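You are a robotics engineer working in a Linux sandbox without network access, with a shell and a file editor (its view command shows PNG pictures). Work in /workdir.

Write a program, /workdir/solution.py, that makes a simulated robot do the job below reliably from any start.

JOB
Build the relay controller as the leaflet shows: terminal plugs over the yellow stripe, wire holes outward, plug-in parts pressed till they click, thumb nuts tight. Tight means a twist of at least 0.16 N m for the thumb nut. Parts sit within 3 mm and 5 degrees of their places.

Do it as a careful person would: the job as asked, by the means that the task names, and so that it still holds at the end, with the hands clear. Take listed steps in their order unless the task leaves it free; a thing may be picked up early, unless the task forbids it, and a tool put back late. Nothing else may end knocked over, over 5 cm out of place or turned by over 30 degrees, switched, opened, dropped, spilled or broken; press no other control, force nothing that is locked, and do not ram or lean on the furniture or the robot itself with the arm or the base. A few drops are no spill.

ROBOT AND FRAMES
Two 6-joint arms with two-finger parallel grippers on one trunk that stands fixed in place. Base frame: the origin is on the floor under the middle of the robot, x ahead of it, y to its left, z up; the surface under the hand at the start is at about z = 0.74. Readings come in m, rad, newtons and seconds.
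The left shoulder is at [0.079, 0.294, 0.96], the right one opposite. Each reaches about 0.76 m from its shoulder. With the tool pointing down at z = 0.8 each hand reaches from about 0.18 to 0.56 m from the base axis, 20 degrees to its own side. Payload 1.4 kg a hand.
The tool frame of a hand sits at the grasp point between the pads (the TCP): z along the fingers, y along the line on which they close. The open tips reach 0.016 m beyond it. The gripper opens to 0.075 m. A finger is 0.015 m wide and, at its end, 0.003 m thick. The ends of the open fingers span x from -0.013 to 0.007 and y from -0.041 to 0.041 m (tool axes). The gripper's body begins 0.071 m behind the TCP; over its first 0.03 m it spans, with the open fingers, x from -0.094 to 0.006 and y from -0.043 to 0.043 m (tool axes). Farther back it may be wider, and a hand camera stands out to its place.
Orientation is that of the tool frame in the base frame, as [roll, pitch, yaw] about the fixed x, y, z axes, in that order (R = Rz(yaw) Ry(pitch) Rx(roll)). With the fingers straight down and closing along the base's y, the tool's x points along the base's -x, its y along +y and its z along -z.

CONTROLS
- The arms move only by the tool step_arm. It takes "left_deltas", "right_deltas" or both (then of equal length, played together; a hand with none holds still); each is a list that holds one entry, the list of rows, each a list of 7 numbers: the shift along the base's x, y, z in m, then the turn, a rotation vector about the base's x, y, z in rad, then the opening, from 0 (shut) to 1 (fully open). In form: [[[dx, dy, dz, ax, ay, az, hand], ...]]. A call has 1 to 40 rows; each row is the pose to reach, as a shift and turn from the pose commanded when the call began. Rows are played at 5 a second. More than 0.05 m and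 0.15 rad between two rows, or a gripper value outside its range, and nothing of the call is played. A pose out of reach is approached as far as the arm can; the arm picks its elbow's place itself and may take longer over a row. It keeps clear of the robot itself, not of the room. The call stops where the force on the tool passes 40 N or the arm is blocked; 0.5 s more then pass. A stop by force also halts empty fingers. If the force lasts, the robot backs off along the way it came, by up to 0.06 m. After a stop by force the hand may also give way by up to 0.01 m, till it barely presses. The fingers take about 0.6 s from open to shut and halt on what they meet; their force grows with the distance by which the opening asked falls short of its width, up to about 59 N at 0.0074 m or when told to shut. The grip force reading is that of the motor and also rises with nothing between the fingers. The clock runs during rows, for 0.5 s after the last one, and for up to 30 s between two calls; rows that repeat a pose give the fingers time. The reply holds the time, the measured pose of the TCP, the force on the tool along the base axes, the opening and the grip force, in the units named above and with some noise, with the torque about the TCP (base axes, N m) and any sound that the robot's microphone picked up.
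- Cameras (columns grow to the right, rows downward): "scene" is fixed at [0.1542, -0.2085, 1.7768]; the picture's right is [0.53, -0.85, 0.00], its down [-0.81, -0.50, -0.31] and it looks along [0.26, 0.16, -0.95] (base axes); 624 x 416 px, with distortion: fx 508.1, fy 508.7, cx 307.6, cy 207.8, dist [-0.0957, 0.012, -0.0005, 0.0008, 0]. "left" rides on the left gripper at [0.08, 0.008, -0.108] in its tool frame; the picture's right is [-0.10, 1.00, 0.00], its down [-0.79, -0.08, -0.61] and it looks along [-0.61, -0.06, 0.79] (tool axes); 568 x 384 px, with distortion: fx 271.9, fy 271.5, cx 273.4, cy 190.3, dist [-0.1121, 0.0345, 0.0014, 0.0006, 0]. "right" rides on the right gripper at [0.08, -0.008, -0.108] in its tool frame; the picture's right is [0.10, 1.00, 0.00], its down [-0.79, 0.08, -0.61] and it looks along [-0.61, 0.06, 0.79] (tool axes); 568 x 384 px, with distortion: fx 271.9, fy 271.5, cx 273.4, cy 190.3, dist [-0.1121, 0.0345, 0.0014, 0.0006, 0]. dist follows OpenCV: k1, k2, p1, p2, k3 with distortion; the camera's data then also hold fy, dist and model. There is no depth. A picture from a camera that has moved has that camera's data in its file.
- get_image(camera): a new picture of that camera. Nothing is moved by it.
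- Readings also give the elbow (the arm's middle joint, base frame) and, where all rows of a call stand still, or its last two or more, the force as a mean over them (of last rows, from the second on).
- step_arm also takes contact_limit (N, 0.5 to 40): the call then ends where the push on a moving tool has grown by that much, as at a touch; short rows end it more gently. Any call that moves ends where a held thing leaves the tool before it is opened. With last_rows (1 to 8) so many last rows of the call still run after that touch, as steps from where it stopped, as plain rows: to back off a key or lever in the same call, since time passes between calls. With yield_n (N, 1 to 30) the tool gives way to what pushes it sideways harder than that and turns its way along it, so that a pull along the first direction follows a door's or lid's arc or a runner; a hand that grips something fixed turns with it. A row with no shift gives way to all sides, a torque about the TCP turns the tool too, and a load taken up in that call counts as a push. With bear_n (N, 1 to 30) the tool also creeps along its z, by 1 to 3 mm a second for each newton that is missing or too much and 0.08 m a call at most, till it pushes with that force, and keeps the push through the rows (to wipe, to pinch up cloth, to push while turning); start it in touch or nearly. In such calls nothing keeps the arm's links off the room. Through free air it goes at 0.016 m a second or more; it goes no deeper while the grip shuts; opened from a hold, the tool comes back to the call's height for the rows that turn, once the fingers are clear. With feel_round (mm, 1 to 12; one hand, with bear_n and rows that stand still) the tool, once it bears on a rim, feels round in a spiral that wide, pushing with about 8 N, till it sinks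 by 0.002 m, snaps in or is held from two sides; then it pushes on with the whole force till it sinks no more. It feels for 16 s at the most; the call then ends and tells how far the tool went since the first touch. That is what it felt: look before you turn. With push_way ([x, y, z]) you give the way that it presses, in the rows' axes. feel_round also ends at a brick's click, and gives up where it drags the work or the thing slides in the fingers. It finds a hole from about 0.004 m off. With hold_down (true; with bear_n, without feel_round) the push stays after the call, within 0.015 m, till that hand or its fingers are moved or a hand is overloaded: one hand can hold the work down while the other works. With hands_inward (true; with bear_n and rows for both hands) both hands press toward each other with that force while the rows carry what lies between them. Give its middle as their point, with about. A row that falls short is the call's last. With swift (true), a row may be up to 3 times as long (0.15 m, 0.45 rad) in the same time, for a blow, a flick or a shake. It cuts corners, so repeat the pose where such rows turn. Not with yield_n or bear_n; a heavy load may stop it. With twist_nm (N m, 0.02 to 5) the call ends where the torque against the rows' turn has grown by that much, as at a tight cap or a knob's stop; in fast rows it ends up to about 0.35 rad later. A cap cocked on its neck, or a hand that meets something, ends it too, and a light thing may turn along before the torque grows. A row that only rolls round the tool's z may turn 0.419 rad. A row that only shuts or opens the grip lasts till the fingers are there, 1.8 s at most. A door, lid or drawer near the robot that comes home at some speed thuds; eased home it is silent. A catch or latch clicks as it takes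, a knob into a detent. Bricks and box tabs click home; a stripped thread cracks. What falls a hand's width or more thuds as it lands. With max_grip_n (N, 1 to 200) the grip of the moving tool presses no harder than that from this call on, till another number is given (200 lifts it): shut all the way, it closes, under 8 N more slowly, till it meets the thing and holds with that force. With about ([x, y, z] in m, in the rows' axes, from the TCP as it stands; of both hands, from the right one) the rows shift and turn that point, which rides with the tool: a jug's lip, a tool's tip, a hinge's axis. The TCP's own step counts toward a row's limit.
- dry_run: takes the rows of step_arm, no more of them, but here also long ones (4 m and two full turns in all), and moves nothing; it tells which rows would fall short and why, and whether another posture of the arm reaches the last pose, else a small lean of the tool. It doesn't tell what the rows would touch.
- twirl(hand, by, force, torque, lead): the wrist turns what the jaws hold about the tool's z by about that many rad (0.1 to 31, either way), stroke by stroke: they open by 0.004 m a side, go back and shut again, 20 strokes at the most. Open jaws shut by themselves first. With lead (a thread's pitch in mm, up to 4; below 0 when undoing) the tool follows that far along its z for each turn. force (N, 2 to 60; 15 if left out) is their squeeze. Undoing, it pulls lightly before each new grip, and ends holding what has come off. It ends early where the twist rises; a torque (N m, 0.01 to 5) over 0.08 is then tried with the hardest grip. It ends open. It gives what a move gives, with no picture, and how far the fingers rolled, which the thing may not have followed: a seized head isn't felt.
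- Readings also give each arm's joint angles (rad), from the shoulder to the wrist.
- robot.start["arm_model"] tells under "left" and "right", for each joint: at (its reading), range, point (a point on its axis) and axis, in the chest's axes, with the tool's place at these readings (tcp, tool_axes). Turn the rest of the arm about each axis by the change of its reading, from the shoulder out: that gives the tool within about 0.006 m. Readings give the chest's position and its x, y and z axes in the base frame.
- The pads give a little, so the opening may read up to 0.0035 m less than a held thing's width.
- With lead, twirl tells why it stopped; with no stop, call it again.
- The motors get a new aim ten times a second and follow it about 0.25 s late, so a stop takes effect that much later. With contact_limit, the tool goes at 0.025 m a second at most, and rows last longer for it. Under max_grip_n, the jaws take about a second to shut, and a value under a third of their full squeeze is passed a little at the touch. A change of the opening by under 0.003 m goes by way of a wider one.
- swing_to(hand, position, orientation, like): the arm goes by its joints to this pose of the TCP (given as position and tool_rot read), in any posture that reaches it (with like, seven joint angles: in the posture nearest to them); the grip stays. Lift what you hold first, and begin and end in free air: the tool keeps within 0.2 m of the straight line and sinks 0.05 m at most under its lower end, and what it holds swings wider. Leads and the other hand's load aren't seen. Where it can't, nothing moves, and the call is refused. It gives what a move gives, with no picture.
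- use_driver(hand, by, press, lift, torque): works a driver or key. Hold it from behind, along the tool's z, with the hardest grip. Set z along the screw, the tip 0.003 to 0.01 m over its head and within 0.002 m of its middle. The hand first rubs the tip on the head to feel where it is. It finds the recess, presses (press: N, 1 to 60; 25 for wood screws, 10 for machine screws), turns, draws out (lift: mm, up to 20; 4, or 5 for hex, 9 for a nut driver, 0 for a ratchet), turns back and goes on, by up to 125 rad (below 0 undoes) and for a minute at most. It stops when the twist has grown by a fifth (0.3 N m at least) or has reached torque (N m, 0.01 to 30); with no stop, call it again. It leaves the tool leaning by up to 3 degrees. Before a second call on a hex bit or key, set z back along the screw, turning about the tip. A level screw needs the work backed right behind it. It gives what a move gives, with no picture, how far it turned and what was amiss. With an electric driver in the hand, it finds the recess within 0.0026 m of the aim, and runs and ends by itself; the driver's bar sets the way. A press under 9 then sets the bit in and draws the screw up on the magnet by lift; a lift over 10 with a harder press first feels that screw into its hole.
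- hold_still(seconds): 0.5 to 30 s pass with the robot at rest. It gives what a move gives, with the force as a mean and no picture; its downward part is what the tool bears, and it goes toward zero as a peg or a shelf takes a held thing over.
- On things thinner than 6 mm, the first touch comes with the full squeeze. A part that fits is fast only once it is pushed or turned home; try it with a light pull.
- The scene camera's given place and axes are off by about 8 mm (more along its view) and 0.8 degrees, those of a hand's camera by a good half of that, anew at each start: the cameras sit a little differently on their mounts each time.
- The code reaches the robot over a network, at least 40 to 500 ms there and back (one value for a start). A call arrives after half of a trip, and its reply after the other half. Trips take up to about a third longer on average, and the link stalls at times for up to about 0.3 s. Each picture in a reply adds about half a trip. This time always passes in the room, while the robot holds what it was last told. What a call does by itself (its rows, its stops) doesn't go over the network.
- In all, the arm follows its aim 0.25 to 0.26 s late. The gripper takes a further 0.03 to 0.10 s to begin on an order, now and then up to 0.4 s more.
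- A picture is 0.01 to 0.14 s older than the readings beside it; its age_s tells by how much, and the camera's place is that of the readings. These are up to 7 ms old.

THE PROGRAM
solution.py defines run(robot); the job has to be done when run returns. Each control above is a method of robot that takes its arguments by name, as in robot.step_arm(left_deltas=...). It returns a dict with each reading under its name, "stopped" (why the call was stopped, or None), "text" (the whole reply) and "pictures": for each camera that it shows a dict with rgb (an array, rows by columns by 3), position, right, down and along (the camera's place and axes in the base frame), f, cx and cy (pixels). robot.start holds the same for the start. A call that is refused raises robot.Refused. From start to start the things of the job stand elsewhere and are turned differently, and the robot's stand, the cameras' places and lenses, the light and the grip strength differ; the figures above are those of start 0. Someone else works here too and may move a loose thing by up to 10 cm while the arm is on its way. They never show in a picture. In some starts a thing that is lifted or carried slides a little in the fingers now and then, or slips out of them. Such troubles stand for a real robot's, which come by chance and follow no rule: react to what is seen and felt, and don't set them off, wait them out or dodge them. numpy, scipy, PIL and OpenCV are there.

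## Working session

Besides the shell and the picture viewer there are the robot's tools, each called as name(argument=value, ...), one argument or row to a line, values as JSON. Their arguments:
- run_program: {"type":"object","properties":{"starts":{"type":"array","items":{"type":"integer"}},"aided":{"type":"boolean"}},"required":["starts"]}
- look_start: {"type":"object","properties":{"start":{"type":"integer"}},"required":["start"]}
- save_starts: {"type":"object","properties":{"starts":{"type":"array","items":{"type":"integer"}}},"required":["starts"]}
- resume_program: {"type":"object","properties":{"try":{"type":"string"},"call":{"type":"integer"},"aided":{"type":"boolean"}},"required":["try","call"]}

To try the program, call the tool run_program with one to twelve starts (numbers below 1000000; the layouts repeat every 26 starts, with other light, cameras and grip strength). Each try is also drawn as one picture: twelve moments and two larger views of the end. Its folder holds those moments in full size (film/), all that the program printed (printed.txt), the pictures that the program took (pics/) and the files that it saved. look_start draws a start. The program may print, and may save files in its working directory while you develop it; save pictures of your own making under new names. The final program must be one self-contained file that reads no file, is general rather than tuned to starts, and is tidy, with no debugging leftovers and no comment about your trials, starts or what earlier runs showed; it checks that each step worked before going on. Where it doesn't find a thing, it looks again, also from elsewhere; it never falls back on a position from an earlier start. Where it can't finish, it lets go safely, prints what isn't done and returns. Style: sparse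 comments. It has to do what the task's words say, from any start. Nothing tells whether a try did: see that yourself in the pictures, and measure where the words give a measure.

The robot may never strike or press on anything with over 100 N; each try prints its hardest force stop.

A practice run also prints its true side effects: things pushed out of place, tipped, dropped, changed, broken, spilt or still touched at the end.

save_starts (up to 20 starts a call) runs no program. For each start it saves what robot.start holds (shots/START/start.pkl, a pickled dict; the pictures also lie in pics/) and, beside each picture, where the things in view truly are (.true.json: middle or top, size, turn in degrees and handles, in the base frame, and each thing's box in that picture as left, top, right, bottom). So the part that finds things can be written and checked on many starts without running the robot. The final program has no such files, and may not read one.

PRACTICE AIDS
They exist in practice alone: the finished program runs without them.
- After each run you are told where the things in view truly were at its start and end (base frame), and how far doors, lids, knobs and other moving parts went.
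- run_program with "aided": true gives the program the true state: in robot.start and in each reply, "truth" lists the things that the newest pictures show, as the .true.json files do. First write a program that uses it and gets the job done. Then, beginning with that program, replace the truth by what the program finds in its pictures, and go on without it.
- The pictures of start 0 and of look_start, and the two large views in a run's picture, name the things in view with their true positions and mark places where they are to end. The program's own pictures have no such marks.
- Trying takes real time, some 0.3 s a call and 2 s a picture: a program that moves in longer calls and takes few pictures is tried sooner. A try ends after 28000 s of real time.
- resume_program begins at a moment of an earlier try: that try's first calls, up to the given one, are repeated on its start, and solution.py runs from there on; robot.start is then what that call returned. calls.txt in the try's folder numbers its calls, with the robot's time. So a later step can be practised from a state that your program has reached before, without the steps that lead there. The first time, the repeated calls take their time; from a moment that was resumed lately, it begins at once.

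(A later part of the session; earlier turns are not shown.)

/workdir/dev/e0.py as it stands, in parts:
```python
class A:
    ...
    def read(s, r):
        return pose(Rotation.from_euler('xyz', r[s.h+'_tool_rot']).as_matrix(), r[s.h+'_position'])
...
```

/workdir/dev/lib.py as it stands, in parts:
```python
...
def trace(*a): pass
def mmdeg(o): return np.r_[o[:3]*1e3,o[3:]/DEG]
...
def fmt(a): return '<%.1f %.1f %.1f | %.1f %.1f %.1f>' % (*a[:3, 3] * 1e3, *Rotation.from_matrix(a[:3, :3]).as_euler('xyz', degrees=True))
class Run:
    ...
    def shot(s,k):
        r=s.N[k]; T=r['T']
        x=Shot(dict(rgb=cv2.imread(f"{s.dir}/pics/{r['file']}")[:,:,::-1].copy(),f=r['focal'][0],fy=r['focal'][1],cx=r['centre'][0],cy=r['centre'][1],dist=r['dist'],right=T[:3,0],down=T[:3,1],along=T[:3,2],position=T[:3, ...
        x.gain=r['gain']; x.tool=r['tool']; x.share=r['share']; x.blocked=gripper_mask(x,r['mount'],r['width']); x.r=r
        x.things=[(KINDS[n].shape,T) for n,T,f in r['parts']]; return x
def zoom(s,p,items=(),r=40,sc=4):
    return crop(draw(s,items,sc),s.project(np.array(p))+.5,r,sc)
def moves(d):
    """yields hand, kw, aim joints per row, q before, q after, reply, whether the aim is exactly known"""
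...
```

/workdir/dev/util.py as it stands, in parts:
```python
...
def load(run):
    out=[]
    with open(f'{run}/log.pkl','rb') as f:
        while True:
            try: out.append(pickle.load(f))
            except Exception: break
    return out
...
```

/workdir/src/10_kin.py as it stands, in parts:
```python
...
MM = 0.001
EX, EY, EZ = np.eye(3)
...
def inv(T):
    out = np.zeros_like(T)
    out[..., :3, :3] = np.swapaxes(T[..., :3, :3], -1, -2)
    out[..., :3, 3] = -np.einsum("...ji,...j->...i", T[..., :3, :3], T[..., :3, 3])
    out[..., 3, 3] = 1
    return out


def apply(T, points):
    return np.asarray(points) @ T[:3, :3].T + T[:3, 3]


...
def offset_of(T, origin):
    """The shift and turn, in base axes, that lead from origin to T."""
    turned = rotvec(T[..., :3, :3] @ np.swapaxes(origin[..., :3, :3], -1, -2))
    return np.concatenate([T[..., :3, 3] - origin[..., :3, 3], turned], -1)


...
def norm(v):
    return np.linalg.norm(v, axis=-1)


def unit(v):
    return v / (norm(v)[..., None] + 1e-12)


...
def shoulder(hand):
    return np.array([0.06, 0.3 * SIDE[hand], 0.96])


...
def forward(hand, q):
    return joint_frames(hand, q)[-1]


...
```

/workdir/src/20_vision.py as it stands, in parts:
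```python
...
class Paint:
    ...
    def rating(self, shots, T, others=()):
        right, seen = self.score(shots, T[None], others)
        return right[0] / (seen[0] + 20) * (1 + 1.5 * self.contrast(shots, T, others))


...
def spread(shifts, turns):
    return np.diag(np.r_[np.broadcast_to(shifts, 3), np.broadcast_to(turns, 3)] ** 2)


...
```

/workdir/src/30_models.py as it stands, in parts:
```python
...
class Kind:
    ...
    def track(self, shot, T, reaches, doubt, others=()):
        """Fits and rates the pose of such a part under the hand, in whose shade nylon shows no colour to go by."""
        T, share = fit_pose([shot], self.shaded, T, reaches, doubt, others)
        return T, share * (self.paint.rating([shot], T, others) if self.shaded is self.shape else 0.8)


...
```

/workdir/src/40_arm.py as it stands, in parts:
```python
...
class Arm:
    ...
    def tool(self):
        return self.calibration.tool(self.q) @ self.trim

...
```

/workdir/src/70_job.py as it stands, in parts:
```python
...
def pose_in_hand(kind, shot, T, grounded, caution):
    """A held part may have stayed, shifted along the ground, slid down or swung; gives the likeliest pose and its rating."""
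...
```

```bash
cd /workdir; cat > t37.py <<'E'
exec(open('dev/lib.py').read())
import pickle
D=[]
for d in sorted(glob.glob('runs/015_*')):
    T=[l.split() for l in open(d+'/trace.txt')]
    downs={int(w[0]) for w in T if len(w)>3 and w[3]=='down'}
    L=[x for x in load(d) if x[0]!='note']
    for i,h,kw,A,q0,q1,r,ok in moves(d):
        if i>800: break
        if ok and (i in downs or L[i-1][0]=='dry_run') and not (d.endswith('t3') and 586<i<620): D.append((d[14:],h,i,i in downs,A,q0,q1))
pickle.dump(D,open('v/D.pkl','wb'))
E
python t37.py; cat > t38.py <<'E'
exec(open('dev/lib.py').read())
import pickle
D=pickle.load(open('v/D.pkl','rb'))
def reach(h,q): return norm((forward(h,q)[:3,3]-shoulder(h))[:2])
for down in (True,False):
  print('down',down)
  for lo,hi in ((0.1,.3),(.3,.4),(.4,.48),(.48,.54),(.54,.6),(.6,.8)):
    S=[x for x in D if x[3]==down and lo<=reach(x[1],x[6])<hi]
    if not S: continue
    E=np.array([(x[6]-x[4][-1])*1e3 for x in S]); Z=np.array([(forward(x[1],x[6])-forward(x[1],x[4][-1]))[2,3]*1e3 for x in S])
    print(lo,hi,len(S),E.mean(0)[1:4],E.std(0)[1:4],'z',Z.mean().round(1),Z.std().round(1))
for x in D:
    if x[3] and (reach(x[1],x[6])>.55 or x[6][2]<-.7): print(x[0],x[1][0],x[2],len(x[4]),'%.2f'%reach(x[1],x[6]),x[5][1:4],x[4][-1][1:4],((x[6]-x[4][-1])*1e3)[1:4].round(),'dz %.1f'%((forward(x[1],x[6])-forward(x[1],x[4][-1]))[2,3]*1e3))
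E
python t38.py
```

```text
down True
0.1 0.3 18 [-10.85  -5.17   7.57] [4.41 6.22 4.37] z 3.7 0.8
0.3 0.4 42 [-11.58  -6.     7.34] [2.21 4.66 3.73] z 4.8 0.8
0.4 0.48 59 [-14.36  -4.83   5.66] [3.24 5.44 4.6 ] z 7.1 1.1
0.48 0.54 72 [-13.13  -8.26   7.39] [ 7.78 13.59  8.67] z 8.3 1.5
0.54 0.6 46 [-14.56  -1.02   4.58] [ 9.3  14.48  9.05] z 7.9 4.9
0.6 0.8 16 [-12.72  -4.05   8.46] [12.46 16.68  8.3 ] z 8.2 5.3
down False
0.1 0.3 274 [ 4.46 -4.75  0.25] [12.17  8.62 11.09] z -0.2 3.5
0.3 0.4 383 [-1.85 -0.74  1.18] [12.95 10.68  7.71] z 0.7 3.6
0.4 0.48 437 [-3.74 -0.06  0.81] [14.01 11.49  7.9 ] z 1.5 5.3
0.48 0.54 469 [-6.19  1.76  1.33] [13.5  14.61 10.08] z 2.3 5.7
0.54 0.6 131 [-8.09  1.42  2.44] [16.01 19.46 22.23] z 3.6 8.0
0.6 0.8 16 [-14.74   1.96   2.12] [14.71 14.06  8.03] z 7.9 7.7
1 l 93 5 0.53 [ 1.22 -0.94  1.26] [ 1.26 -0.87  1.16] [-11. -16.  10.] dz 9.2
1 r 123 6 0.55 [ 1.29 -1.04  1.27] [ 1.31 -0.95  1.18] [-12.  -6.  11.] dz 7.7
1 l 264 4 0.58 [ 1.27 -0.99  0.95] [ 1.3  -0.92  0.85] [-16.  -3.   7.] dz 9.2
1 l 360 5 0.53 [ 1.21 -0.96  1.13] [ 1.24 -0.87  1.04] [-11. -18.  16.] dz 10.0
1 r 488 6 0.55 [ 1.09 -0.76  0.87] [ 1.12 -0.66  0.74] [-20.   3.   1.] dz 10.1
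1 r 622 5 0.53 [ 1.13 -0.77  0.92] [ 1.17 -0.7   0.82] [ -9. -20.  16.] dz 9.3
1 r 700 3 0.62 [ 1.17 -0.73  0.52] [ 1.22 -0.71  0.47] [-18.  -4.   5.] dz 11.5
12 r 114 5 0.57 [ 1.26 -0.91  1.09] [ 1.31 -0.87  1.01] [ -7. -10.  15.] dz 6.2
12 r 138 5 0.62 [ 1.19 -0.78  0.54] [ 1.24 -0.73  0.45] [-25.   4.   7.] dz 12.9
13 r 115 5 0.53 [ 1.19 -0.81  1.18] [ 1.24 -0.77  1.1 ] [ -8. -18.  13.] dz 8.4
13 l 143 5 0.59 [ 1.16 -0.75  0.64] [ 1.22 -0.71  0.56] [-12. -16.  12.] dz 10.9
13 r 306 6 0.51 [ 1.23 -1.    1.25] [ 1.27 -0.91  1.13] [-14. -10.   9.] dz 9.2
13 r 401 6 0.52 [ 1.13 -0.84  1.27] [ 1.18 -0.75  1.14] [-19.   2.   2.] dz 8.4
13 r 425 8 0.56 [ 1.27 -1.11  1.05] [ 1.28 -0.94  0.89] [ -2. -22.  19.] dz 6.6
13 l 710 7 0.54 [ 1.34 -1.15  1.38] [ 1.33 -0.98  1.23] [ -6. -33.  13.] dz 11.4
14 r 121 5 0.55 [ 1.24 -0.9   1.19] [ 1.32 -0.89  1.12] [-23.  11.  -6.] dz 9.7
14 r 145 5 0.54 [ 1.26 -0.99  1.06] [ 1.3  -0.92  0.96] [-31.  22. -11.] dz 10.6
14 l 257 9 0.54 [ 1.32 -1.19  1.19] [ 1.31 -1.    1.02] [-13.  42. -17.] dz -4.3
14 l 260 17 0.55 [ 1.28 -0.97  1.04] [ 1.36 -1.13  1.09] [ -4.  21. -12.] dz -3.2
14 r 385 5 0.52 [ 1.15 -0.83  1.13] [ 1.19 -0.77  1.05] [-20.   0.   0.] dz 9.9
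14 r 744 5 0.56 [ 1.3  -0.99  1.2 ] [ 1.37 -0.99  1.15] [-21.   2.  -3.] dz 10.0
18 r 115 4 0.50 [ 1.13 -0.75  1.11] [ 1.17 -0.69  1.02] [-10. -15.  15.] dz 8.9
18 r 140 5 0.62 [ 1.19 -0.78  0.53] [ 1.25 -0.74  0.45] [-17.  -4.   8.] dz 11.1
18 l 251 7 0.64 [ 1.25 -0.93  0.56] [ 1.31 -0.85  0.44] [-15. -15.  17.] dz 12.3
18 l 276 6 0.57 [ 1.12 -0.73  0.75] [ 1.19 -0.67  0.63] [-15.  -9.   8.] dz 10.3
18 r 298 6 0.58 [ 1.23 -0.72  0.83] [ 1.32 -0.73  0.74] [-11.   2.  18.] dz 3.9
18 r 447 7 0.54 [ 1.14 -0.86  1.23] [ 1.16 -0.72  1.08] [-16.   7.  -4.] dz 6.2
18 r 471 5 0.58 [ 1.14 -0.8   0.78] [ 1.18 -0.72  0.66] [-18.  -0.   7.] dz 9.8
18 r 754 8 0.57 [ 1.27 -1.05  0.99] [ 1.27 -0.89  0.85] [-11.   1.   7.] dz 5.2
20 l 248 6 0.58 [ 1.19 -0.92  0.88] [ 1.23 -0.83  0.75] [-18.  -4.   7.] dz 10.6
20 l 271 6 0.57 [ 1.16 -0.86  0.87] [ 1.21 -0.76  0.74] [-20.   2.   1.] dz 10.3
20 l 293 5 0.58 [ 1.29 -1.06  0.92] [ 1.32 -0.95  0.8 ] [-15.  -4.   6.] dz 9.6
20 r 397 6 0.51 [ 1.11 -0.8   1.3 ] [ 1.16 -0.71  1.17] [-15.  -6.   7.] dz 8.5
20 l 424 8 0.54 [ 1.21 -1.04  1.36] [ 1.25 -0.89  1.21] [-22.   2.  -1.] dz 10.8
20 r 453 7 0.59 [ 1.16 -0.87  0.79] [ 1.2  -0.75  0.64] [-10. -14.  10.] dz 9.6
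20 r 477 7 0.62 [ 1.33 -1.16  0.79] [ 1.37 -1.03  0.65] [-10.   3.  10.] dz 4.1
20 l 788 5 0.60 [ 1.22 -0.86  0.69] [ 1.26 -0.79  0.59] [-21.   3.  -1.] dz 11.1
24 r 142 4 0.53 [ 1.18 -0.82  1.21] [ 1.23 -0.79  1.14] [-18.  -0.   0.] dz 9.4
24 l 249 6 0.60 [ 1.22 -0.89  0.7 ] [ 1.27 -0.81  0.59] [-18.  -1.   4.] dz 10.6
24 l 340 5 0.52 [ 1.25 -1.02  1.32] [ 1.28 -0.94  1.22] [-17.   2.  -0.] dz 7.7
24 r 389 6 0.53 [ 1.21 -0.96  1.32] [ 1.24 -0.85  1.18] [ -4. -24.  20.] dz 7.7
24 r 414 6 0.54 [ 1.29 -1.11  1.39] [ 1.3  -0.97  1.24] [-12.  -9.   7.] dz 8.8
24 l 441 10 0.57 [ 1.34 -1.2   1.31] [ 1.38 -1.1   1.22] [ -4. -25.  21.] dz 8.1
25 r 66 4 0.52 [ 1.15 -0.77  1.19] [ 1.2  -0.71  1.1 ] [-19.   3.  -2.] dz 8.8
25 l 139 6 0.57 [ 1.36 -1.02  1.15] [ 1.41 -0.97  1.06] [ -1. -16.  12.] dz 4.0
25 l 231 8 0.54 [ 1.38 -1.11  1.33] [ 1.38 -0.99  1.19] [-17.  11.  -2.] dz 6.1
25 l 301 7 0.51 [ 1.18 -0.93  1.35] [ 1.24 -0.89  1.25] [-14.  -7.   5.] dz 8.5
25 l 358 6 0.58 [ 1.22 -0.9   0.86] [ 1.29 -0.85  0.76] [ -4. -28.  25.] dz 8.9
25 l 380 9 0.63 [ 1.3  -1.02  0.67] [ 1.41 -1.05  0.61] [-29.  45. -13.] dz 3.2
25 l 383 14 0.65 [ 1.36 -0.97  0.61] [ 1.46 -1.15  0.64] [ -2. -23.   4.] dz 9.1
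25 l 414 8 0.63 [ 1.29 -0.98  0.6 ] [ 1.41 -1.03  0.56] [-17.  10.   8.] dz 6.3
25 r 501 5 0.56 [ 1.17 -0.85  0.88] [ 1.22 -0.78  0.79] [-17.  -2.   2.] dz 9.9
25 r 626 6 0.57 [ 1.14 -0.82  0.85] [ 1.2  -0.74  0.72] [-22.   3.   3.] dz 10.8
25 r 651 7 0.61 [ 1.16 -0.82  0.63] [ 1.23 -0.75  0.52] [-26.  10.  -1.] dz 11.9
3 r 125 5 0.54 [ 1.12 -0.74  1.12] [ 1.17 -0.7   1.03] [-12.  -7.   7.] dz 8.4
3 r 347 17 0.58 [ 1.2  -0.87  0.8 ] [ 1.34 -1.01  0.82] [29. -1.  7.] dz -17.1
3 r 397 5 0.59 [ 1.19 -0.89  0.86] [ 1.25 -0.84  0.75] [-19.   4.   4.] dz 9.2
3 l 425 8 0.47 [ 1.32 -0.91  1.42] [ 1.36 -0.82  1.28] [-10.   3.  14.] dz 3.8
3 l 477 6 0.60 [ 1.21 -0.88  0.72] [ 1.26 -0.81  0.64] [-19.   2.  -1.] dz 10.6
3 r 625 7 0.62 [ 1.27 -1.03  0.73] [ 1.31 -0.96  0.63] [ 26. -24.  14.] dz -8.8
3 r 642 7 0.63 [ 1.23 -0.98  0.69] [ 1.28 -0.88  0.56] [ -2. -17.  23.] dz 4.8
3 r 675 5 0.55 [ 0.79  0.08 -0.11] [ 0.88  0.1  -0.2 ] [-16.  -1.   7.] dz 7.4
4 r 135 7 0.55 [ 1.28 -1.04  1.27] [ 1.39 -1.06  1.24] [-31.  42. -20.] dz 5.8
4 r 166 5 0.61 [ 1.22 -0.83  0.61] [ 1.27 -0.77  0.52] [-13. -11.  11.] dz 10.3
4 r 405 6 0.52 [ 1.35 -1.22  1.46] [ 1.36 -1.15  1.39] [ 38. -99.  58.] dz 5.3
4 r 408 7 0.52 [ 1.37 -1.24  1.45] [ 1.34 -1.1   1.36] [ -4. -19.  17.] dz 6.7
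4 r 411 7 0.52 [ 1.38 -1.24  1.47] [ 1.35 -1.12  1.37] [ 3. -1. -6.] dz -1.3
4 r 485 6 0.52 [ 1.18 -0.93  1.36] [ 1.22 -0.82  1.22] [-19.  -1.   3.] dz 9.2
4 r 510 5 0.58 [ 1.04 -0.41  0.3 ] [ 1.1  -0.38  0.23] [-19.   4.  -1.] dz 9.3
4 r 542 4 0.59 [ 1.   -0.31  0.21] [ 1.06 -0.28  0.13] [-14.  -9.   8.] dz 9.8
4 r 567 4 0.58 [ 1.02 -0.36  0.25] [ 1.09 -0.35  0.19] [-20.   4.   1.] dz 9.8
4 r 593 4 0.59 [ 1.01 -0.35  0.23] [ 1.08 -0.33  0.16] [-13.  -8.   7.] dz 8.8
4 r 774 9 0.56 [ 1.32 -1.1   1.05] [ 1.39 -1.09  0.98] [-19.  12.  -1.] dz 6.7
5 r 142 5 0.53 [ 1.29 -1.05  1.32] [ 1.32 -0.98  1.23] [-13.   1.   4.] dz 5.7
5 r 186 5 0.60 [ 1.24 -0.9   0.71] [ 1.28 -0.84  0.62] [-10. -15.  13.] dz 10.0
5 l 270 6 0.54 [ 1.13 -0.83  0.99] [ 1.17 -0.74  0.87] [-15.  -3.   3.] dz 8.7
5 l 292 6 0.61 [ 1.27 -1.01  0.82] [ 1.31 -0.92  0.69] [ -8. -22.  21.] dz 10.2
5 r 346 6 0.63 [ 1.41 -1.22  0.76] [ 1.43 -1.11  0.65] [-18.  -1.   4.] dz 11.2
5 r 438 6 0.54 [ 1.22 -1.    1.34] [ 1.24 -0.87  1.19] [-14.  -9.   5.] dz 9.3
5 r 463 6 0.56 [ 1.3  -1.09  1.3 ] [ 1.33 -0.97  1.16] [-17.  -3.   3.] dz 9.0
5 l 490 6 0.57 [ 1.12 -0.8   0.81] [ 1.19 -0.73  0.7 ] [-15.  -8.   9.] dz 9.8
5 l 514 6 0.58 [ 1.1  -0.74  0.71] [ 1.14 -0.65  0.57] [-17.  -3.   8.] dz 10.1
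5 r 725 6 0.48 [ 1.17 -0.78  1.21] [ 1.24 -0.74  1.12] [-13. -11.  10.] dz 8.8
7 r 143 5 0.52 [ 1.15 -0.77  1.15] [ 1.21 -0.73  1.07] [-11. -15.  14.] dz 9.4
7 r 229 5 0.50 [ 1.1  -0.77  1.15] [ 1.15 -0.7   1.04] [-10. -19.  17.] dz 9.3
7 r 417 6 0.52 [ 1.1  -0.79  1.23] [ 1.15 -0.7   1.11] [ -5. -26.  15.] dz 9.2
7 r 489 6 0.51 [ 1.25 -0.98  1.43] [ 1.29 -0.9   1.33] [-11.  -1.   3.] dz 5.7
7 l 570 5 0.58 [ 1.35 -1.08  1.18] [ 1.4  -1.02  1.08] [-25.  16.  -5.] dz 8.5
7 l 745 4 0.53 [ 1.22 -0.93  1.29] [ 1.26 -0.86  1.2 ] [-29.  17.  -9.] dz 10.2
```

```bash
cd /workdir; cat src/35_calib.py; sed -n 1,20p src/10_kin.py; grep -B9 "MISHAP" runs/015_start4/trace.txt | cut -c1-165 | grep -v "inspect\|sought" | head -60
```

```text
# ---------------------------------------------------------------- calibration

def match_mat(shot, guess, reach, turns):
    """The mat's pose, near the guess, that best explains the blue in a picture, and how well it does."""
    cell = 0.005
    xs, ys = np.arange(-0.15, 0.26, cell), np.arange(-0.44, 0.44, cell)
    X, Y = np.meshgrid(xs, ys, indexing="ij")
    pattern = np.where((X > -0.094) & (X < 0.204) & (abs(Y) < 0.388) & ((abs(X) > 0.075) | (abs(Y) > 0.106)), 1, -1)
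    n = round(reach / cell)
    X, Y = np.meshgrid(*(a[0] + cell * np.arange(-n, len(a) + n) for a in (xs, ys)), indexing="ij")
    best = (-np.inf, guess)
    for angle in turns:
        T = guess @ turn(2, angle)
        uv = shot.project(apply(T, np.stack([X, Y, 0 * X], -1)))
        hsv = to_hsv(shot.colours(uv))
        evidence = (likeness(hsv, "mat") - 0.5 * likeness(hsv, "pale")) * shot.shows(uv)
        score = cv2.matchTemplate(np.float32(evidence), np.float32(pattern), cv2.TM_CCORR) / pattern.size
        i, j = np.unravel_index(score.argmax(), score.shape)
        if score[i, j] > best[0]:
            best = (score[i, j], T @ shift((i - n) * cell, (j - n) * cell, 0))
    return best[1], best[0]


def gravity_torques(hand, q):
    frames = joint_frames(hand, q)
    places = [f[..., :3, 3] for f in frames]
    weights = [(1, 14.4, (places[1] + places[2]) / 2), (2, 9.6, (places[2] + places[3]) / 2),
               (3, 4.6, (places[3] + places[4]) / 2 + 0.03 * frames[3][..., :3, 2]),
               (5, 10.8, places[5] + 0.064 * frames[5][..., :3, 0])]
    torques = np.zeros(np.shape(q))
    for j in range(1, 5):
        arm = sum(w * (p - places[j]) for k, w, p in weights if k >= j)
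        axis = frames[j][..., :3, JOINT_AXES[j]]
        torques[..., j] = arm[..., 0] * axis[..., 1] - arm[..., 1] * axis[..., 0]
    return torques


class Calibration:
    """Where the tool truly is, in the mat's frame, for given motor angles; learnt from the hand's pictures.

    The unknowns are the errors of the arm's foot and of its tool, the joints' offsets and their sag."""

    PRIOR = np.r_[np.zeros(18), 0, 0.001, 0, 0.008, 0.008, 0]
    DOUBT = np.r_[0.02, 0.02, 0.006, 0.015, 0.015, 0.03, [0.002] * 3, [0.006] * 3, [0.03] * 6,
                  1e-6, 0.002, 0.003, 0.006, 0.006, 1e-6]
    PLAY = np.array([2.2, 1.2, 1.2, 1.5, 1.5, 1.5]) * 1e-3

    def __init__(self, hand, site):
        self.hand, self.site = hand, site
        self.x, self.doubt = self.PRIOR.copy(), np.diag(self.DOUBT ** 2)
        self.records = []

    def foot(self, x):
        at = pose(p=shoulder(self.hand))
        return inv(self.site) @ at @ nudge(x[:6]) @ inv(at)

    def bend(self, x, torques):
        return x[12:18] + x[18:] * torques + 0.0015 * np.tanh(torques / 0.05)

    def tool(self, q, x=None, torques=None):
        x = self.x if x is None else x
        torques = gravity_torques(self.hand, q) if torques is None else torques
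        return self.foot(x) @ forward(self.hand, q + self.bend(x, torques)) @ nudge(x[6:12])

    def joints(self, T):
        q = inverse(self.hand, inv(self.foot(self.x)) @ T @ inv(nudge(self.x[6:12])))
        return q - self.bend(self.x, gravity_torques(self.hand, q))

    def slopes(self, q):
        torques = gravity_torques(self.hand, q)
        T = self.tool(q, self.x, torques)
        return T, np.stack([offset_of(self.tool(q, self.x + step, torques), T) for step in 1e-6 * np.eye(24)], -1) / 1e-6

    def joint_slopes(self, q):
        return offset_of(self.tool(q + 1e-6 * np.eye(6)), self.tool(q)).T / 1e-6

    def scatter(self, q):
        J = self.joint_slopes(q) * self.PLAY
        return J @ J.T + spread(0.0002, 0.0005)

    def doubt_at(self, q):
        J = self.slopes(q)[1]
        return J @ self.doubt @ J.T + self.scatter(q)

    def learn(self, q, T, info):
        """Takes in a measured tool pose, unless a posture like it is on record."""
        if any(abs(q - known).max() < 0.12 for known, _, _ in self.records):
            return
        weight = np.linalg.solve(np.eye(6) + info @ self.scatter(q), info)
        self.records = self.records[-79:] + [(q, T, weight)]
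        qs, poses, weights = map(np.array, zip(*self.records))
        prior = np.diag(self.DOUBT ** -2.0)
        for _ in range(3 if len(qs) < 6 else 1):
            predicted, J = self.slopes(qs)
            miss = offset_of(predicted, poses)
            strain = np.einsum("ni,nij,nj->n", miss, weights, miss) * (len(qs) >= 6)
            JW = np.einsum("nip,nij,n->pnj", J, weights, 1 / (1 + strain / 40)).reshape(24, -1)
            self.doubt = np.linalg.inv(JW @ J.reshape(-1, 24) + prior)
            self.x = self.x - self.doubt @ (JW @ miss.ravel() + prior @ (self.x - self.PRIOR))


def lever(arm):
    """Maps a shift and turn about one point to the same about a point this far from it."""
    A = np.eye(6)
    A[:3, 3:] = np.cross(np.eye(3), arm).T
    return A


class HandCamera:
    def __init__(self, calibration, mount):
        self.calibration, self.nominal, self.mount = calibration, mount, mount
        self.gain = np.full(3, 1 / 255, np.float32)

    def find_mount(self, pictures):
        """Finds how the camera sits on the hand from pictures of the open fingers."""
        shots = [shot_at(Shot(picture), self.nominal) for picture in pictures]
        for shot in shots:
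            shot.balance()
        fingers = [(Fingers(FULL_OPENING), np.eye(4))]
        starts = [self.nominal @ nudge(np.r_[step, 0, 0, 0]) for step in 0.005 * np.r_[[0 * EX], np.eye(3), -np.eye(3)]]
        fits = [fit_camera([shot_at(s, start) for s in shots], fingers, (24, 12, 6, 3), spread(0.006, 0.004))
                for start in starts]
        rough = pose(self.nominal[:3, :3], max(fits, key=lambda fit: fit[2])[0][:3, 3])
        self.mount, _, share = fit_camera([shot_at(s, rough) for s in shots], fingers, (5, 3, 2, 1.5), spread(0.01, 0.008))
        return share

    def locate(self, picture, q, width, scenery, others):
        """The picture as a Shot whose pose is fitted to the scenery in it."""
        calibration, shot = self.calibration, Shot(picture)
        tool = calibration.tool(q)
        shot.T = tool @ self.mount
        shot.blocked = gripper_mask(shot, self.mount, width)
        if not shot.balance(MAT_POINTS):
            shot.gain = self.gain
        self.gain = shot.gain
        to_camera = lever(shot.eye - tool[:3, 3])
        doubt = to_camera @ calibration.doubt_at(q) @ to_camera.T
        blur = shot.focal[0] * np.sqrt(np.trace(doubt[:3, :3]) / 0.2 ** 2 + np.trace(doubt[3:, 3:]))
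        reaches = [r for r in (30, 18, 10, 6) if r < 2.2 * blur] + [4, 2]
        predicted = shot.T
        if not calibration.records:
            shot.T = inv(match_mat(shot, np.eye(4), 0.08, np.arange(-8, 9, 2) * DEG)[0]) @ shot.T
        camera, info, shot.share = fit_camera([shot], scenery, reaches, 2 * doubt, others, 1.3 * reaches[0])
        if shot.share > 0.35:
            shot.T = camera
            calibration.learn(q, camera @ inv(self.mount), to_camera.T @ info @ to_camera)
        else:
            shot.T = predicted
        shot.tool = shot.T @ inv(self.mount)
        return shot

"""Assembles the relay controller with two soft-jointed arms, guided by the hand cameras."""
import copy
import itertools

import cv2
import numpy as np
from scipy import ndimage
from scipy.spatial.transform import Rotation

cv2.setNumThreads(1)

DEG = np.pi / 180
MM = 0.001
EX, EY, EZ = np.eye(3)
HANDS = ("left", "right")
SIDE = {"left": 1.0, "right": -1.0}


# ---------------------------------------------------------------- poses

 193  285.9 224 ==== board left 4.314 0.011 <-34.0 232.0 7.2 | 0.0 -0.0 -142.8> <-29.3 235.7 31.2 | -180.0 -0.0 -142.8>
 196  292.4 227 track 0.592 0.599 [0.1 0.0 0.0 0.0 0.0 0.1]
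 197  295.0 227 down [-0.5 1.1 -0.4]
 198  295.0 230 track 0.594 0.469 [0.0 0.1 0.0 0.0 0.0 -0.0]
 198  295.0 230 miss [-0.9 0.6 -0.1]
 199  297.2 230 gripped 39.600 38.000
 200  297.2 232 sense 0.585 0.472 True [0.6 0.1 -0.3 -0.1 -0.0 0.0] <-34.2 232.6 7.0 | -0.2 -0.1 -142.7>
 200  297.2 232 goal None inf <-15.0 245.0 7.8 | 0.0 0.0 120.0> 4.289
 202  300.7 232 CUT stopped in row 8 (left hand): the held thing left the tool; the commanded pose is now the measured one hest position: [0.0, 0.0, 0.9601] chest ax
 202  300.7 232 MISHAP the left arm was held up: stopped in row 8 (left hand): the held thing left the tool; the commanded pose is now the measured one
--
 370  552.3 413 goal <-49.5 28.0 21.6 | 0.0 0.0 0.0> 0.147 <-22.0 248.0 0.0 | -0.0 0.0 -75.0> 4.200
 373  556.8 416 sense 0.630 0.840 False [-0.2 0.0 -0.0 -0.0 -0.8 0.1] <-49.9 28.1 46.8 | -0.1 -1.2 0.1>
 375  560.0 418 sense 0.611 0.972 False [-0.2 -0.0 0.1 -0.0 -0.8 -0.0] <-49.3 25.3 35.8 | -0.1 -0.9 -0.4>
 375  560.0 418 over [0.2 -2.7 7.8 -0.1 -0.9 -0.4]
 376  562.9 418 dive 0 [0.0 0.0] [0.0 0.0] [0.4 0.2 -5.0]
 377  565.9 418 press 10 [-0.1 -0.9 1.8 -0.0 -0.0 -0.2] heard: snap
 386  577.5 430 ==== processor module right 2.769 0.011 <126.2 -62.2 0.0 | -0.0 -0.0 -152.4> <125.8 -61.5 25.0 | -180.0 5.0 117.6>
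 393  588.3 437 track 0.261 0.120 [-0.2 6.9 -0.0 -0.0 -0.0 2.2]
 393  588.3 437 MISHAP the processor module isn't where it was
--
 497  741.5 546 sense 0.743 0.392 True [0.1 -0.0 0.0 -0.0 0.4 -0.0] <-52.4 79.5 19.0 | 0.1 0.5 -164.9>
 500  744.7 549 confirm long spacer 0.630
 506  755.0 555 ==== long spacer right 12.230 0.007 <242.5 -94.0 -1.6 | -0.0 -90.0 -0.0> <211.5 -93.8 13.9 | -159.9 37.9 -151.3>
 509  759.7 558 track 0.692 0.774 [-0.3 -0.2 -0.0 0.0 0.0 -0.2]
 510  762.0 558 down [0.1 -1.4 -1.2]
 511  762.0 560 track 0.589 0.543 [-0.5 -0.1 -0.0 -0.0 0.0 0.4]
 511  762.0 560 miss [-0.6 0.2 -1.5]
 512  764.1 560 gripped 0.000 12.800
 512  764.1 560 MISHAP the long spacer isn't in the fingers
 535  793.8 585 ==== long spacer right 11.194 0.011 <243.7 -92.2 -1.6 | 0.0 -90.0 11.6> <213.9 -100.1 14.7 | 160.7 38.4 179.3>
 541  805.6 591 track 0.647 0.667 [-0.2 -0.6 -0.0 -0.0 0.0 0.3]
 542  807.7 591 down [-1.6 -0.7 -1.1]
 543  807.7 593 track 0.591 0.536 [-0.2 -0.7 -0.0 -0.0 0.0 -0.1]
 543  807.7 593 miss [-1.8 1.8 -1.3]
 544  809.8 593 gripped 0.000 12.800
 544  809.8 593 MISHAP the long spacer isn't in the fingers
 563  832.9 614 ==== long spacer right 13.560 0.011 <244.3 -89.4 -1.6 | 0.0 -90.0 5.6> <213.4 -92.2 14.9 | -159.9 37.9 -145.6>
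 566  836.6 617 track 0.710 0.572 [-0.5 -0.2 -0.0 -0.0 0.0 0.1]
 567  838.7 617 down [-0.1 -0.1 -1.7]
 568  838.7 619 track 0.618 0.576 [-0.1 -0.1 -0.0 -0.0 0.0 0.1]
 568  838.7 619 miss [-0.3 0.2 -2.0]
 569  840.6 619 miss [-0.4 -0.8 -0.6]
 570  842.2 619 gripped 0.000 12.800
 570  842.2 619 MISHAP the long spacer isn't in the fingers
```

```bash
cd /workdir; cat > t34.py <<'E'
exec(open('dev/lib.py').read())
R=Run('015_start13'); kind=NUT
s=R.shot(777); F,r=pose_in_hand(kind,s,s.r['held'][0],False,2); hold=inv(F)@s.tool
s=R.shot(779); T=s.tool@inv(hold); print(fmt(F),fmt(T),fmt(s.r['held'][0]))
across, pivot = s.tool[:3, 1], s.tool @ TO_PINCH
ahead = unit(np.cross(across, EZ)); up = np.cross(ahead, across); print(up)
print(fmt(pose_in_hand(kind,s,T,False,2)[0]),pose_in_hand(kind,s,T,False,2)[1])
axes = np.kron(np.eye(2), np.column_stack([ahead, across, up]))
slid=axes @ spread(np.array((0.1, 0.5, 2)) * MM, (0.004, 0.03, 0.01)) @ axes.T
ims=[]
for k in (774,777,779,783):
    s=R.shot(k); T=s.tool@inv(hold)
    for reaches in ((5,3,2),(3,2)):
        F,r=kind.track(s,T,reaches,slid); print(k,reaches,mmdeg(offset_of(F,T)),r,kind.paint.rating([s],F))
    ims.append(zoom(s,apply(T,NUT.pinch),[(NUT.shape,T)],36,6))
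cv2.imwrite('v/a.png',np.hstack(ims))
E
python t34.py
```

```text
<51.1 79.3 80.6 | -0.6 0.2 -145.0> <51.4 79.2 72.4 | -0.0 0.5 -145.3> <52.7 80.8 73.2 | 0.1 0.2 -144.9>
[-0.  0.  1.]
<51.2 79.2 77.7 | 0.4 -0.0 -145.3> 0.4216388182874535
774 (5, 3, 2) [ 0.03  0.01 -0.19  0.21 -0.03  0.  ] 0.9164862686871218 1.309214458882467
774 (3, 2) [ 0.03  0.01 -0.18  0.22 -0.03  0.  ] 0.9157727969012812 1.3092417251556832
777 (5, 3, 2) [-0.01  0.01 -0.03  0.15 -0.03  0.  ] 0.7690750627790444 1.2337904073528547
777 (3, 2) [-0.01  0.02 -0.04  0.19 -0.03  0.  ] 0.7625582892445311 1.2338638292837298
779 (5, 3, 2) [-0.22 -0.02  5.29 -0.67  0.12 -0.  ] 0.4216388182874535 1.067393243645825
779 (3, 2) [-0.02 -0.02  0.15 -0.19  0.03 -0.  ] 0.046585159733759894 0.8357602395557615
783 (5, 3, 2) [-0.25  0.08  5.19  0.08 -0.02  0.  ] 0.3389378638722316 0.9822896735479335
783 (3, 2) [ 0.06 -0.02  0.43 -0.06  0.01 -0.  ] 0.03595983919859234 0.7677171589538142
```

View /workdir/v/a.png

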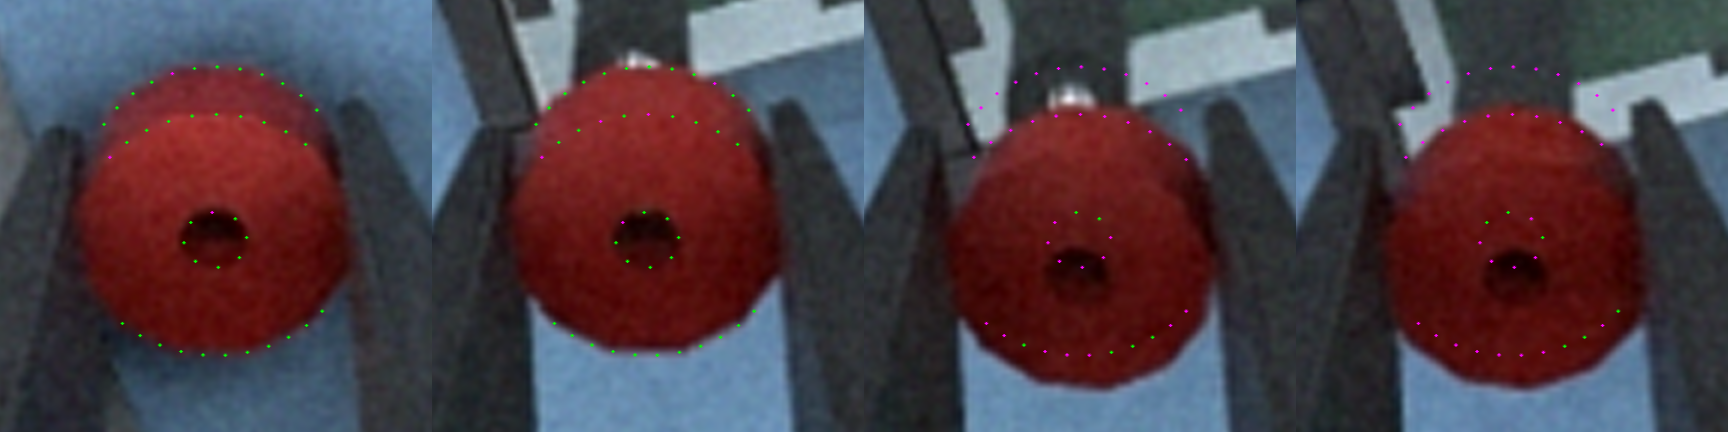

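```bash
cd /workdir; sed -n '378,412p;458,492p' runs/015_start7/trace.txt | cut -c1-150; grep -B8 -A2 "nut isn't in" runs/015_start25/trace.txt | cut -c1-150
```

```text
 646  902.9 699 inspect thumb nut 2 0.232 0.289 <-124.9 -58.6 -0.1 | -0.0 -79.6 -130.7>
 649  907.7 702 inspect thumb nut 3 0.307 0.194 <-119.8 -52.7 -8.0 | 0.0 -0.0 66.1>
 655  916.9 708 inspect thumb nut 4 0.463 0.288 <-119.8 -52.8 -8.0 | -0.0 -0.0 50.5>
 655  916.9 708 ==== thumb nut right 3.004 0.007 <-119.8 -52.8 -8.0 | -0.0 -0.0 50.5> <-120.1 -53.5 11.5 | -180.0 5.0 -114.5>
 658  916.9 708 MISHAP the trunk is in the right arm's way
 664  922.9 717 inspect thumb nut 2 0.185 0.082 <-118.6 -45.1 -2.5 | 0.0 -67.1 82.4>
 667  926.5 720 inspect thumb nut 3 0.307 0.180 <-119.5 -53.1 -8.0 | -0.0 -0.0 -13.3>
 670  932.4 723 inspect thumb nut 4 0.315 0.232 <-119.6 -53.1 -8.0 | -0.0 -0.0 -10.1>
 670  932.4 723 ==== thumb nut right 3.104 0.007 <-119.6 -53.1 -8.0 | -0.0 -0.0 -10.1> <-119.6 -53.1 10.5 | 180.0 0.0 94.9>
 673  932.4 723 MISHAP the trunk is in the right arm's way
 679  940.2 732 inspect thumb nut 2 0.204 0.166 <-119.6 -53.1 -8.0 | -0.0 -0.0 -46.2>
 682  943.2 735 inspect thumb nut 3 0.369 0.237 <-119.6 -53.2 -8.0 | 0.0 -0.0 -26.5>
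 685  949.2 739 inspect thumb nut 4 0.361 0.279 <-119.6 -53.2 -8.0 | 0.0 -0.0 -54.8>
 685  949.2 739 ==== thumb nut left 3.681 0.007 <-119.6 -53.2 -8.0 | 0.0 -0.0 -54.8> <-119.8 -50.9 10.3 | 180.0 15.0 95.2>
 691  954.5 739 MISHAP the trunk is in the left arm's way
 698  967.3 752 inspect thumb nut 2 0.240 0.337 <-130.0 -59.5 -1.5 | -0.0 -84.4 -139.5>
 701  970.3 755 inspect thumb nut 3 0.328 0.431 <-122.9 -59.3 0.9 | 0.0 -76.3 -109.4>
 707  979.5 761 inspect thumb nut 4 0.345 0.412 <-124.7 -58.7 1.4 | -0.0 -80.0 -123.5>
 707  979.5 761 ==== thumb nut left 20.665 0.011 <-124.7 -58.7 1.4 | -0.0 -80.0 -123.5> <-118.3 -47.3 20.0 | -170.1 23.5 94.1>
 713  990.2 767 track 0.488 0.452 [0.2 0.8 -0.0 -0.0 0.0 -1.4]
 714  992.1 767 down [1.0 0.0 -1.4]
 715  992.1 769 track 0.408 0.200 [-1.7 -0.5 -0.0 0.0 0.0 -11.1]
 715  992.1 769 miss [0.5 -1.8 -1.0]
 716  993.6 769 gripped 0.000 23.600
 716  993.6 769 MISHAP the thumb nut isn't in the fingers
 732 1010.5 787 sought thumb nut [-0.1 -0.1 0.0] <207.9 172.3 3.8 | 0.0 -90.0 143.7> <-134.6 -57.6 -8.0 | 0.0 -0.0 -72.7>
 738 1017.4 793 inspect thumb nut 2 1.063 0.547 <-134.4 -57.5 -8.0 | -0.0 -0.0 -33.8>
 738 1017.4 793 ==== thumb nut left 3.179 0.011 <-134.4 -57.5 -8.0 | -0.0 -0.0 -33.8> <-134.4 -57.5 16.0 | -180.0 0.0 -138.8>
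 744 1026.7 799 track 0.715 0.591 [-0.4 0.4 -0.0 0.0 -0.0 -0.0]
 745 1028.2 799 down [-1.0 -0.4 -2.6]
 746 1028.2 801 track 0.725 0.000 [0.0 0.0 0.0 0.0 0.0 0.0]
 746 1028.2 801 miss [0.8 1.1 -2.1]
 747 1030.1 801 miss [-0.2 0.3 -2.6]
 748 1031.5 801 miss [0.5 0.6 -2.6]
 750 1034.2 801 gripped 21.300 23.600
 825 1180.3 883 inspect thumb nut 2 0.475 0.080 <208.0 172.9 3.8 | 0.0 -90.0 143.7>
 828 1183.1 886 inspect thumb nut 3 0.485 0.077 <207.8 172.9 3.8 | 143.1 -90.0 0.0>
 834 1194.3 892 inspect thumb nut 4 0.577 0.166 <207.9 172.7 3.8 | -0.0 -90.0 143.7>
 834 1194.3 892 ==== thumb nut right 23.086 0.011 <207.9 172.7 3.8 | -0.0 -90.0 143.7> <215.3 161.4 24.7 | 157.3 -33.1 124.6>
 837 1201.1 895 track 0.652 0.640 [0.0 -1.0 -0.0 -0.0 -0.0 0.6]
 838 1202.8 895 down [1.1 1.1 -1.2]
 839 1202.8 897 track 0.478 0.512 [0.1 0.3 -0.0 -0.0 -0.0 -0.5]
 839 1202.8 897 miss [1.0 1.9 -1.4]
 840 1204.5 897 gripped 0.000 23.600
 840 1204.5 897 MISHAP the thumb nut isn't in the fingers
 856 1220.2 914 sought thumb nut [0.2 0.2 0.0] <211.6 174.8 3.8 | 144.7 -90.0 0.0>
 862 1226.4 920 inspect thumb nut 2 0.538 0.166 <212.2 175.0 3.8 | 0.0 -90.0 143.5>
 862 1226.4 920 ==== thumb nut right 23.997 0.011 <212.2 175.0 3.8 | 0.0 -90.0 143.5> <220.1 163.3 24.6 | -159.2 37.7 -55.5>
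 868 1237.4 927 track 0.738 0.704 [0.3 -1.2 -0.0 0.0 0.0 2.4]
 869 1239.5 927 down [-0.7 -0.7 -2.8]
 870 1239.5 929 track 0.664 0.664 [1.0 -0.7 -0.0 0.0 0.0 -0.6]
 870 1239.5 929 miss [-2.6 -0.1 -1.7]
 871 1240.8 929 miss [-0.7 1.2 -0.4]
 872 1242.3 929 gripped 0.000 23.600
 872 1242.3 929 MISHAP the thumb nut isn't in the fingers
 888 1261.3 947 sought thumb nut [0.2 0.2 0.0] <216.4 183.1 3.8 | 0.0 -90.0 153.2>
 894 1270.1 953 inspect thumb nut 2 0.553 0.204 <216.2 183.1 3.8 | 155.5 -90.0 0.0>
 894 1270.1 953 ==== thumb nut right 25.601 0.011 <216.2 183.1 3.8 | 155.5 -90.0 0.0> <220.5 175.5 18.3 | 180.0 35.0 -114.5>
 900 1278.7 959 track 0.745 0.761 [-0.2 0.3 0.0 0.0 0.0 -1.4]
 901 1280.7 959 down [-2.3 -0.4 -1.8]
 902 1280.7 961 track 0.700 0.690 [-0.1 -1.0 -0.0 0.0 0.0 0.1]
 902 1280.7 961 miss [-3.7 -1.5 -2.4]
 903 1282.0 961 miss [-1.1 0.6 -1.0]
 904 1283.3 961 gripped 13.300 14.000
 905 1283.3 964 sense 0.768 0.590 True [-0.5 -0.0 0.4 -0.0 -0.0 -0.1] <216.0 183.0 2.9 | 32.9 -90.0 121.4>
 905 1283.3 964 goal None inf <-26.9 243.1 11.8 | -135.0 -90.0 0.0> 19.452
 908 1286.7 967 sense 0.838 0.388 False [-0.2 -0.0 -0.2 -0.0 -0.0 -0.0] <-25.5 239.3 29.0 | 155.3 -89.5 69.4>
 909 1288.5 967 set [-0.4 -2.3 -1.7 -0.3 0.1 -0.2]
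 917 1296.9 976 inspect thumb nut 2 0.503 0.067 <-27.3 240.8 11.8 | -180.0 -90.0 42.5>
 920 1303.0 980 inspect thumb nut 3 0.728 0.307 <-27.0 240.9 11.8 | 0.0 -90.0 -136.3>
 983 1371.2 1044 inspect thumb nut 3 0.657 0.091 <207.7 -22.5 -2.4 | 0.0 -47.2 172.6>
 989 1380.3 1050 inspect thumb nut 4 0.680 0.095 <207.7 -22.5 -2.4 | 0.0 -47.2 172.1>
 989 1380.3 1050 ==== thumb nut right 20.648 0.011 <207.7 -22.5 -2.4 | 0.0 -47.2 172.1> <211.0 -26.0 23.9 | 156.2 17.4 159.5>
 998 1390.3 1059 track 0.721 0.707 [-0.1 -0.1 0.0 -0.0 0.0 0.2]
 999 1393.1 1059 down [-1.2 -0.4 -1.4]
1000 1393.1 1061 track 0.734 0.468 [-0.2 -0.3 -0.0 -0.0 -0.0 -0.5]
1000 1393.1 1061 miss [0.2 1.1 -0.8]
1001 1394.8 1061 gripped 0.000 23.600
1001 1394.8 1061 MISHAP the thumb nut isn't in the fingers
1017 1412.2 1078 sought thumb nut [0.2 -0.0 0.0] <227.5 4.3 -8.0 | 0.0 -0.0 104.7>
1023 1420.5 1085 inspect thumb nut 2 0.359 0.321 <216.7 13.4 -18.7 | 0.0 -4.5 139.9>
```

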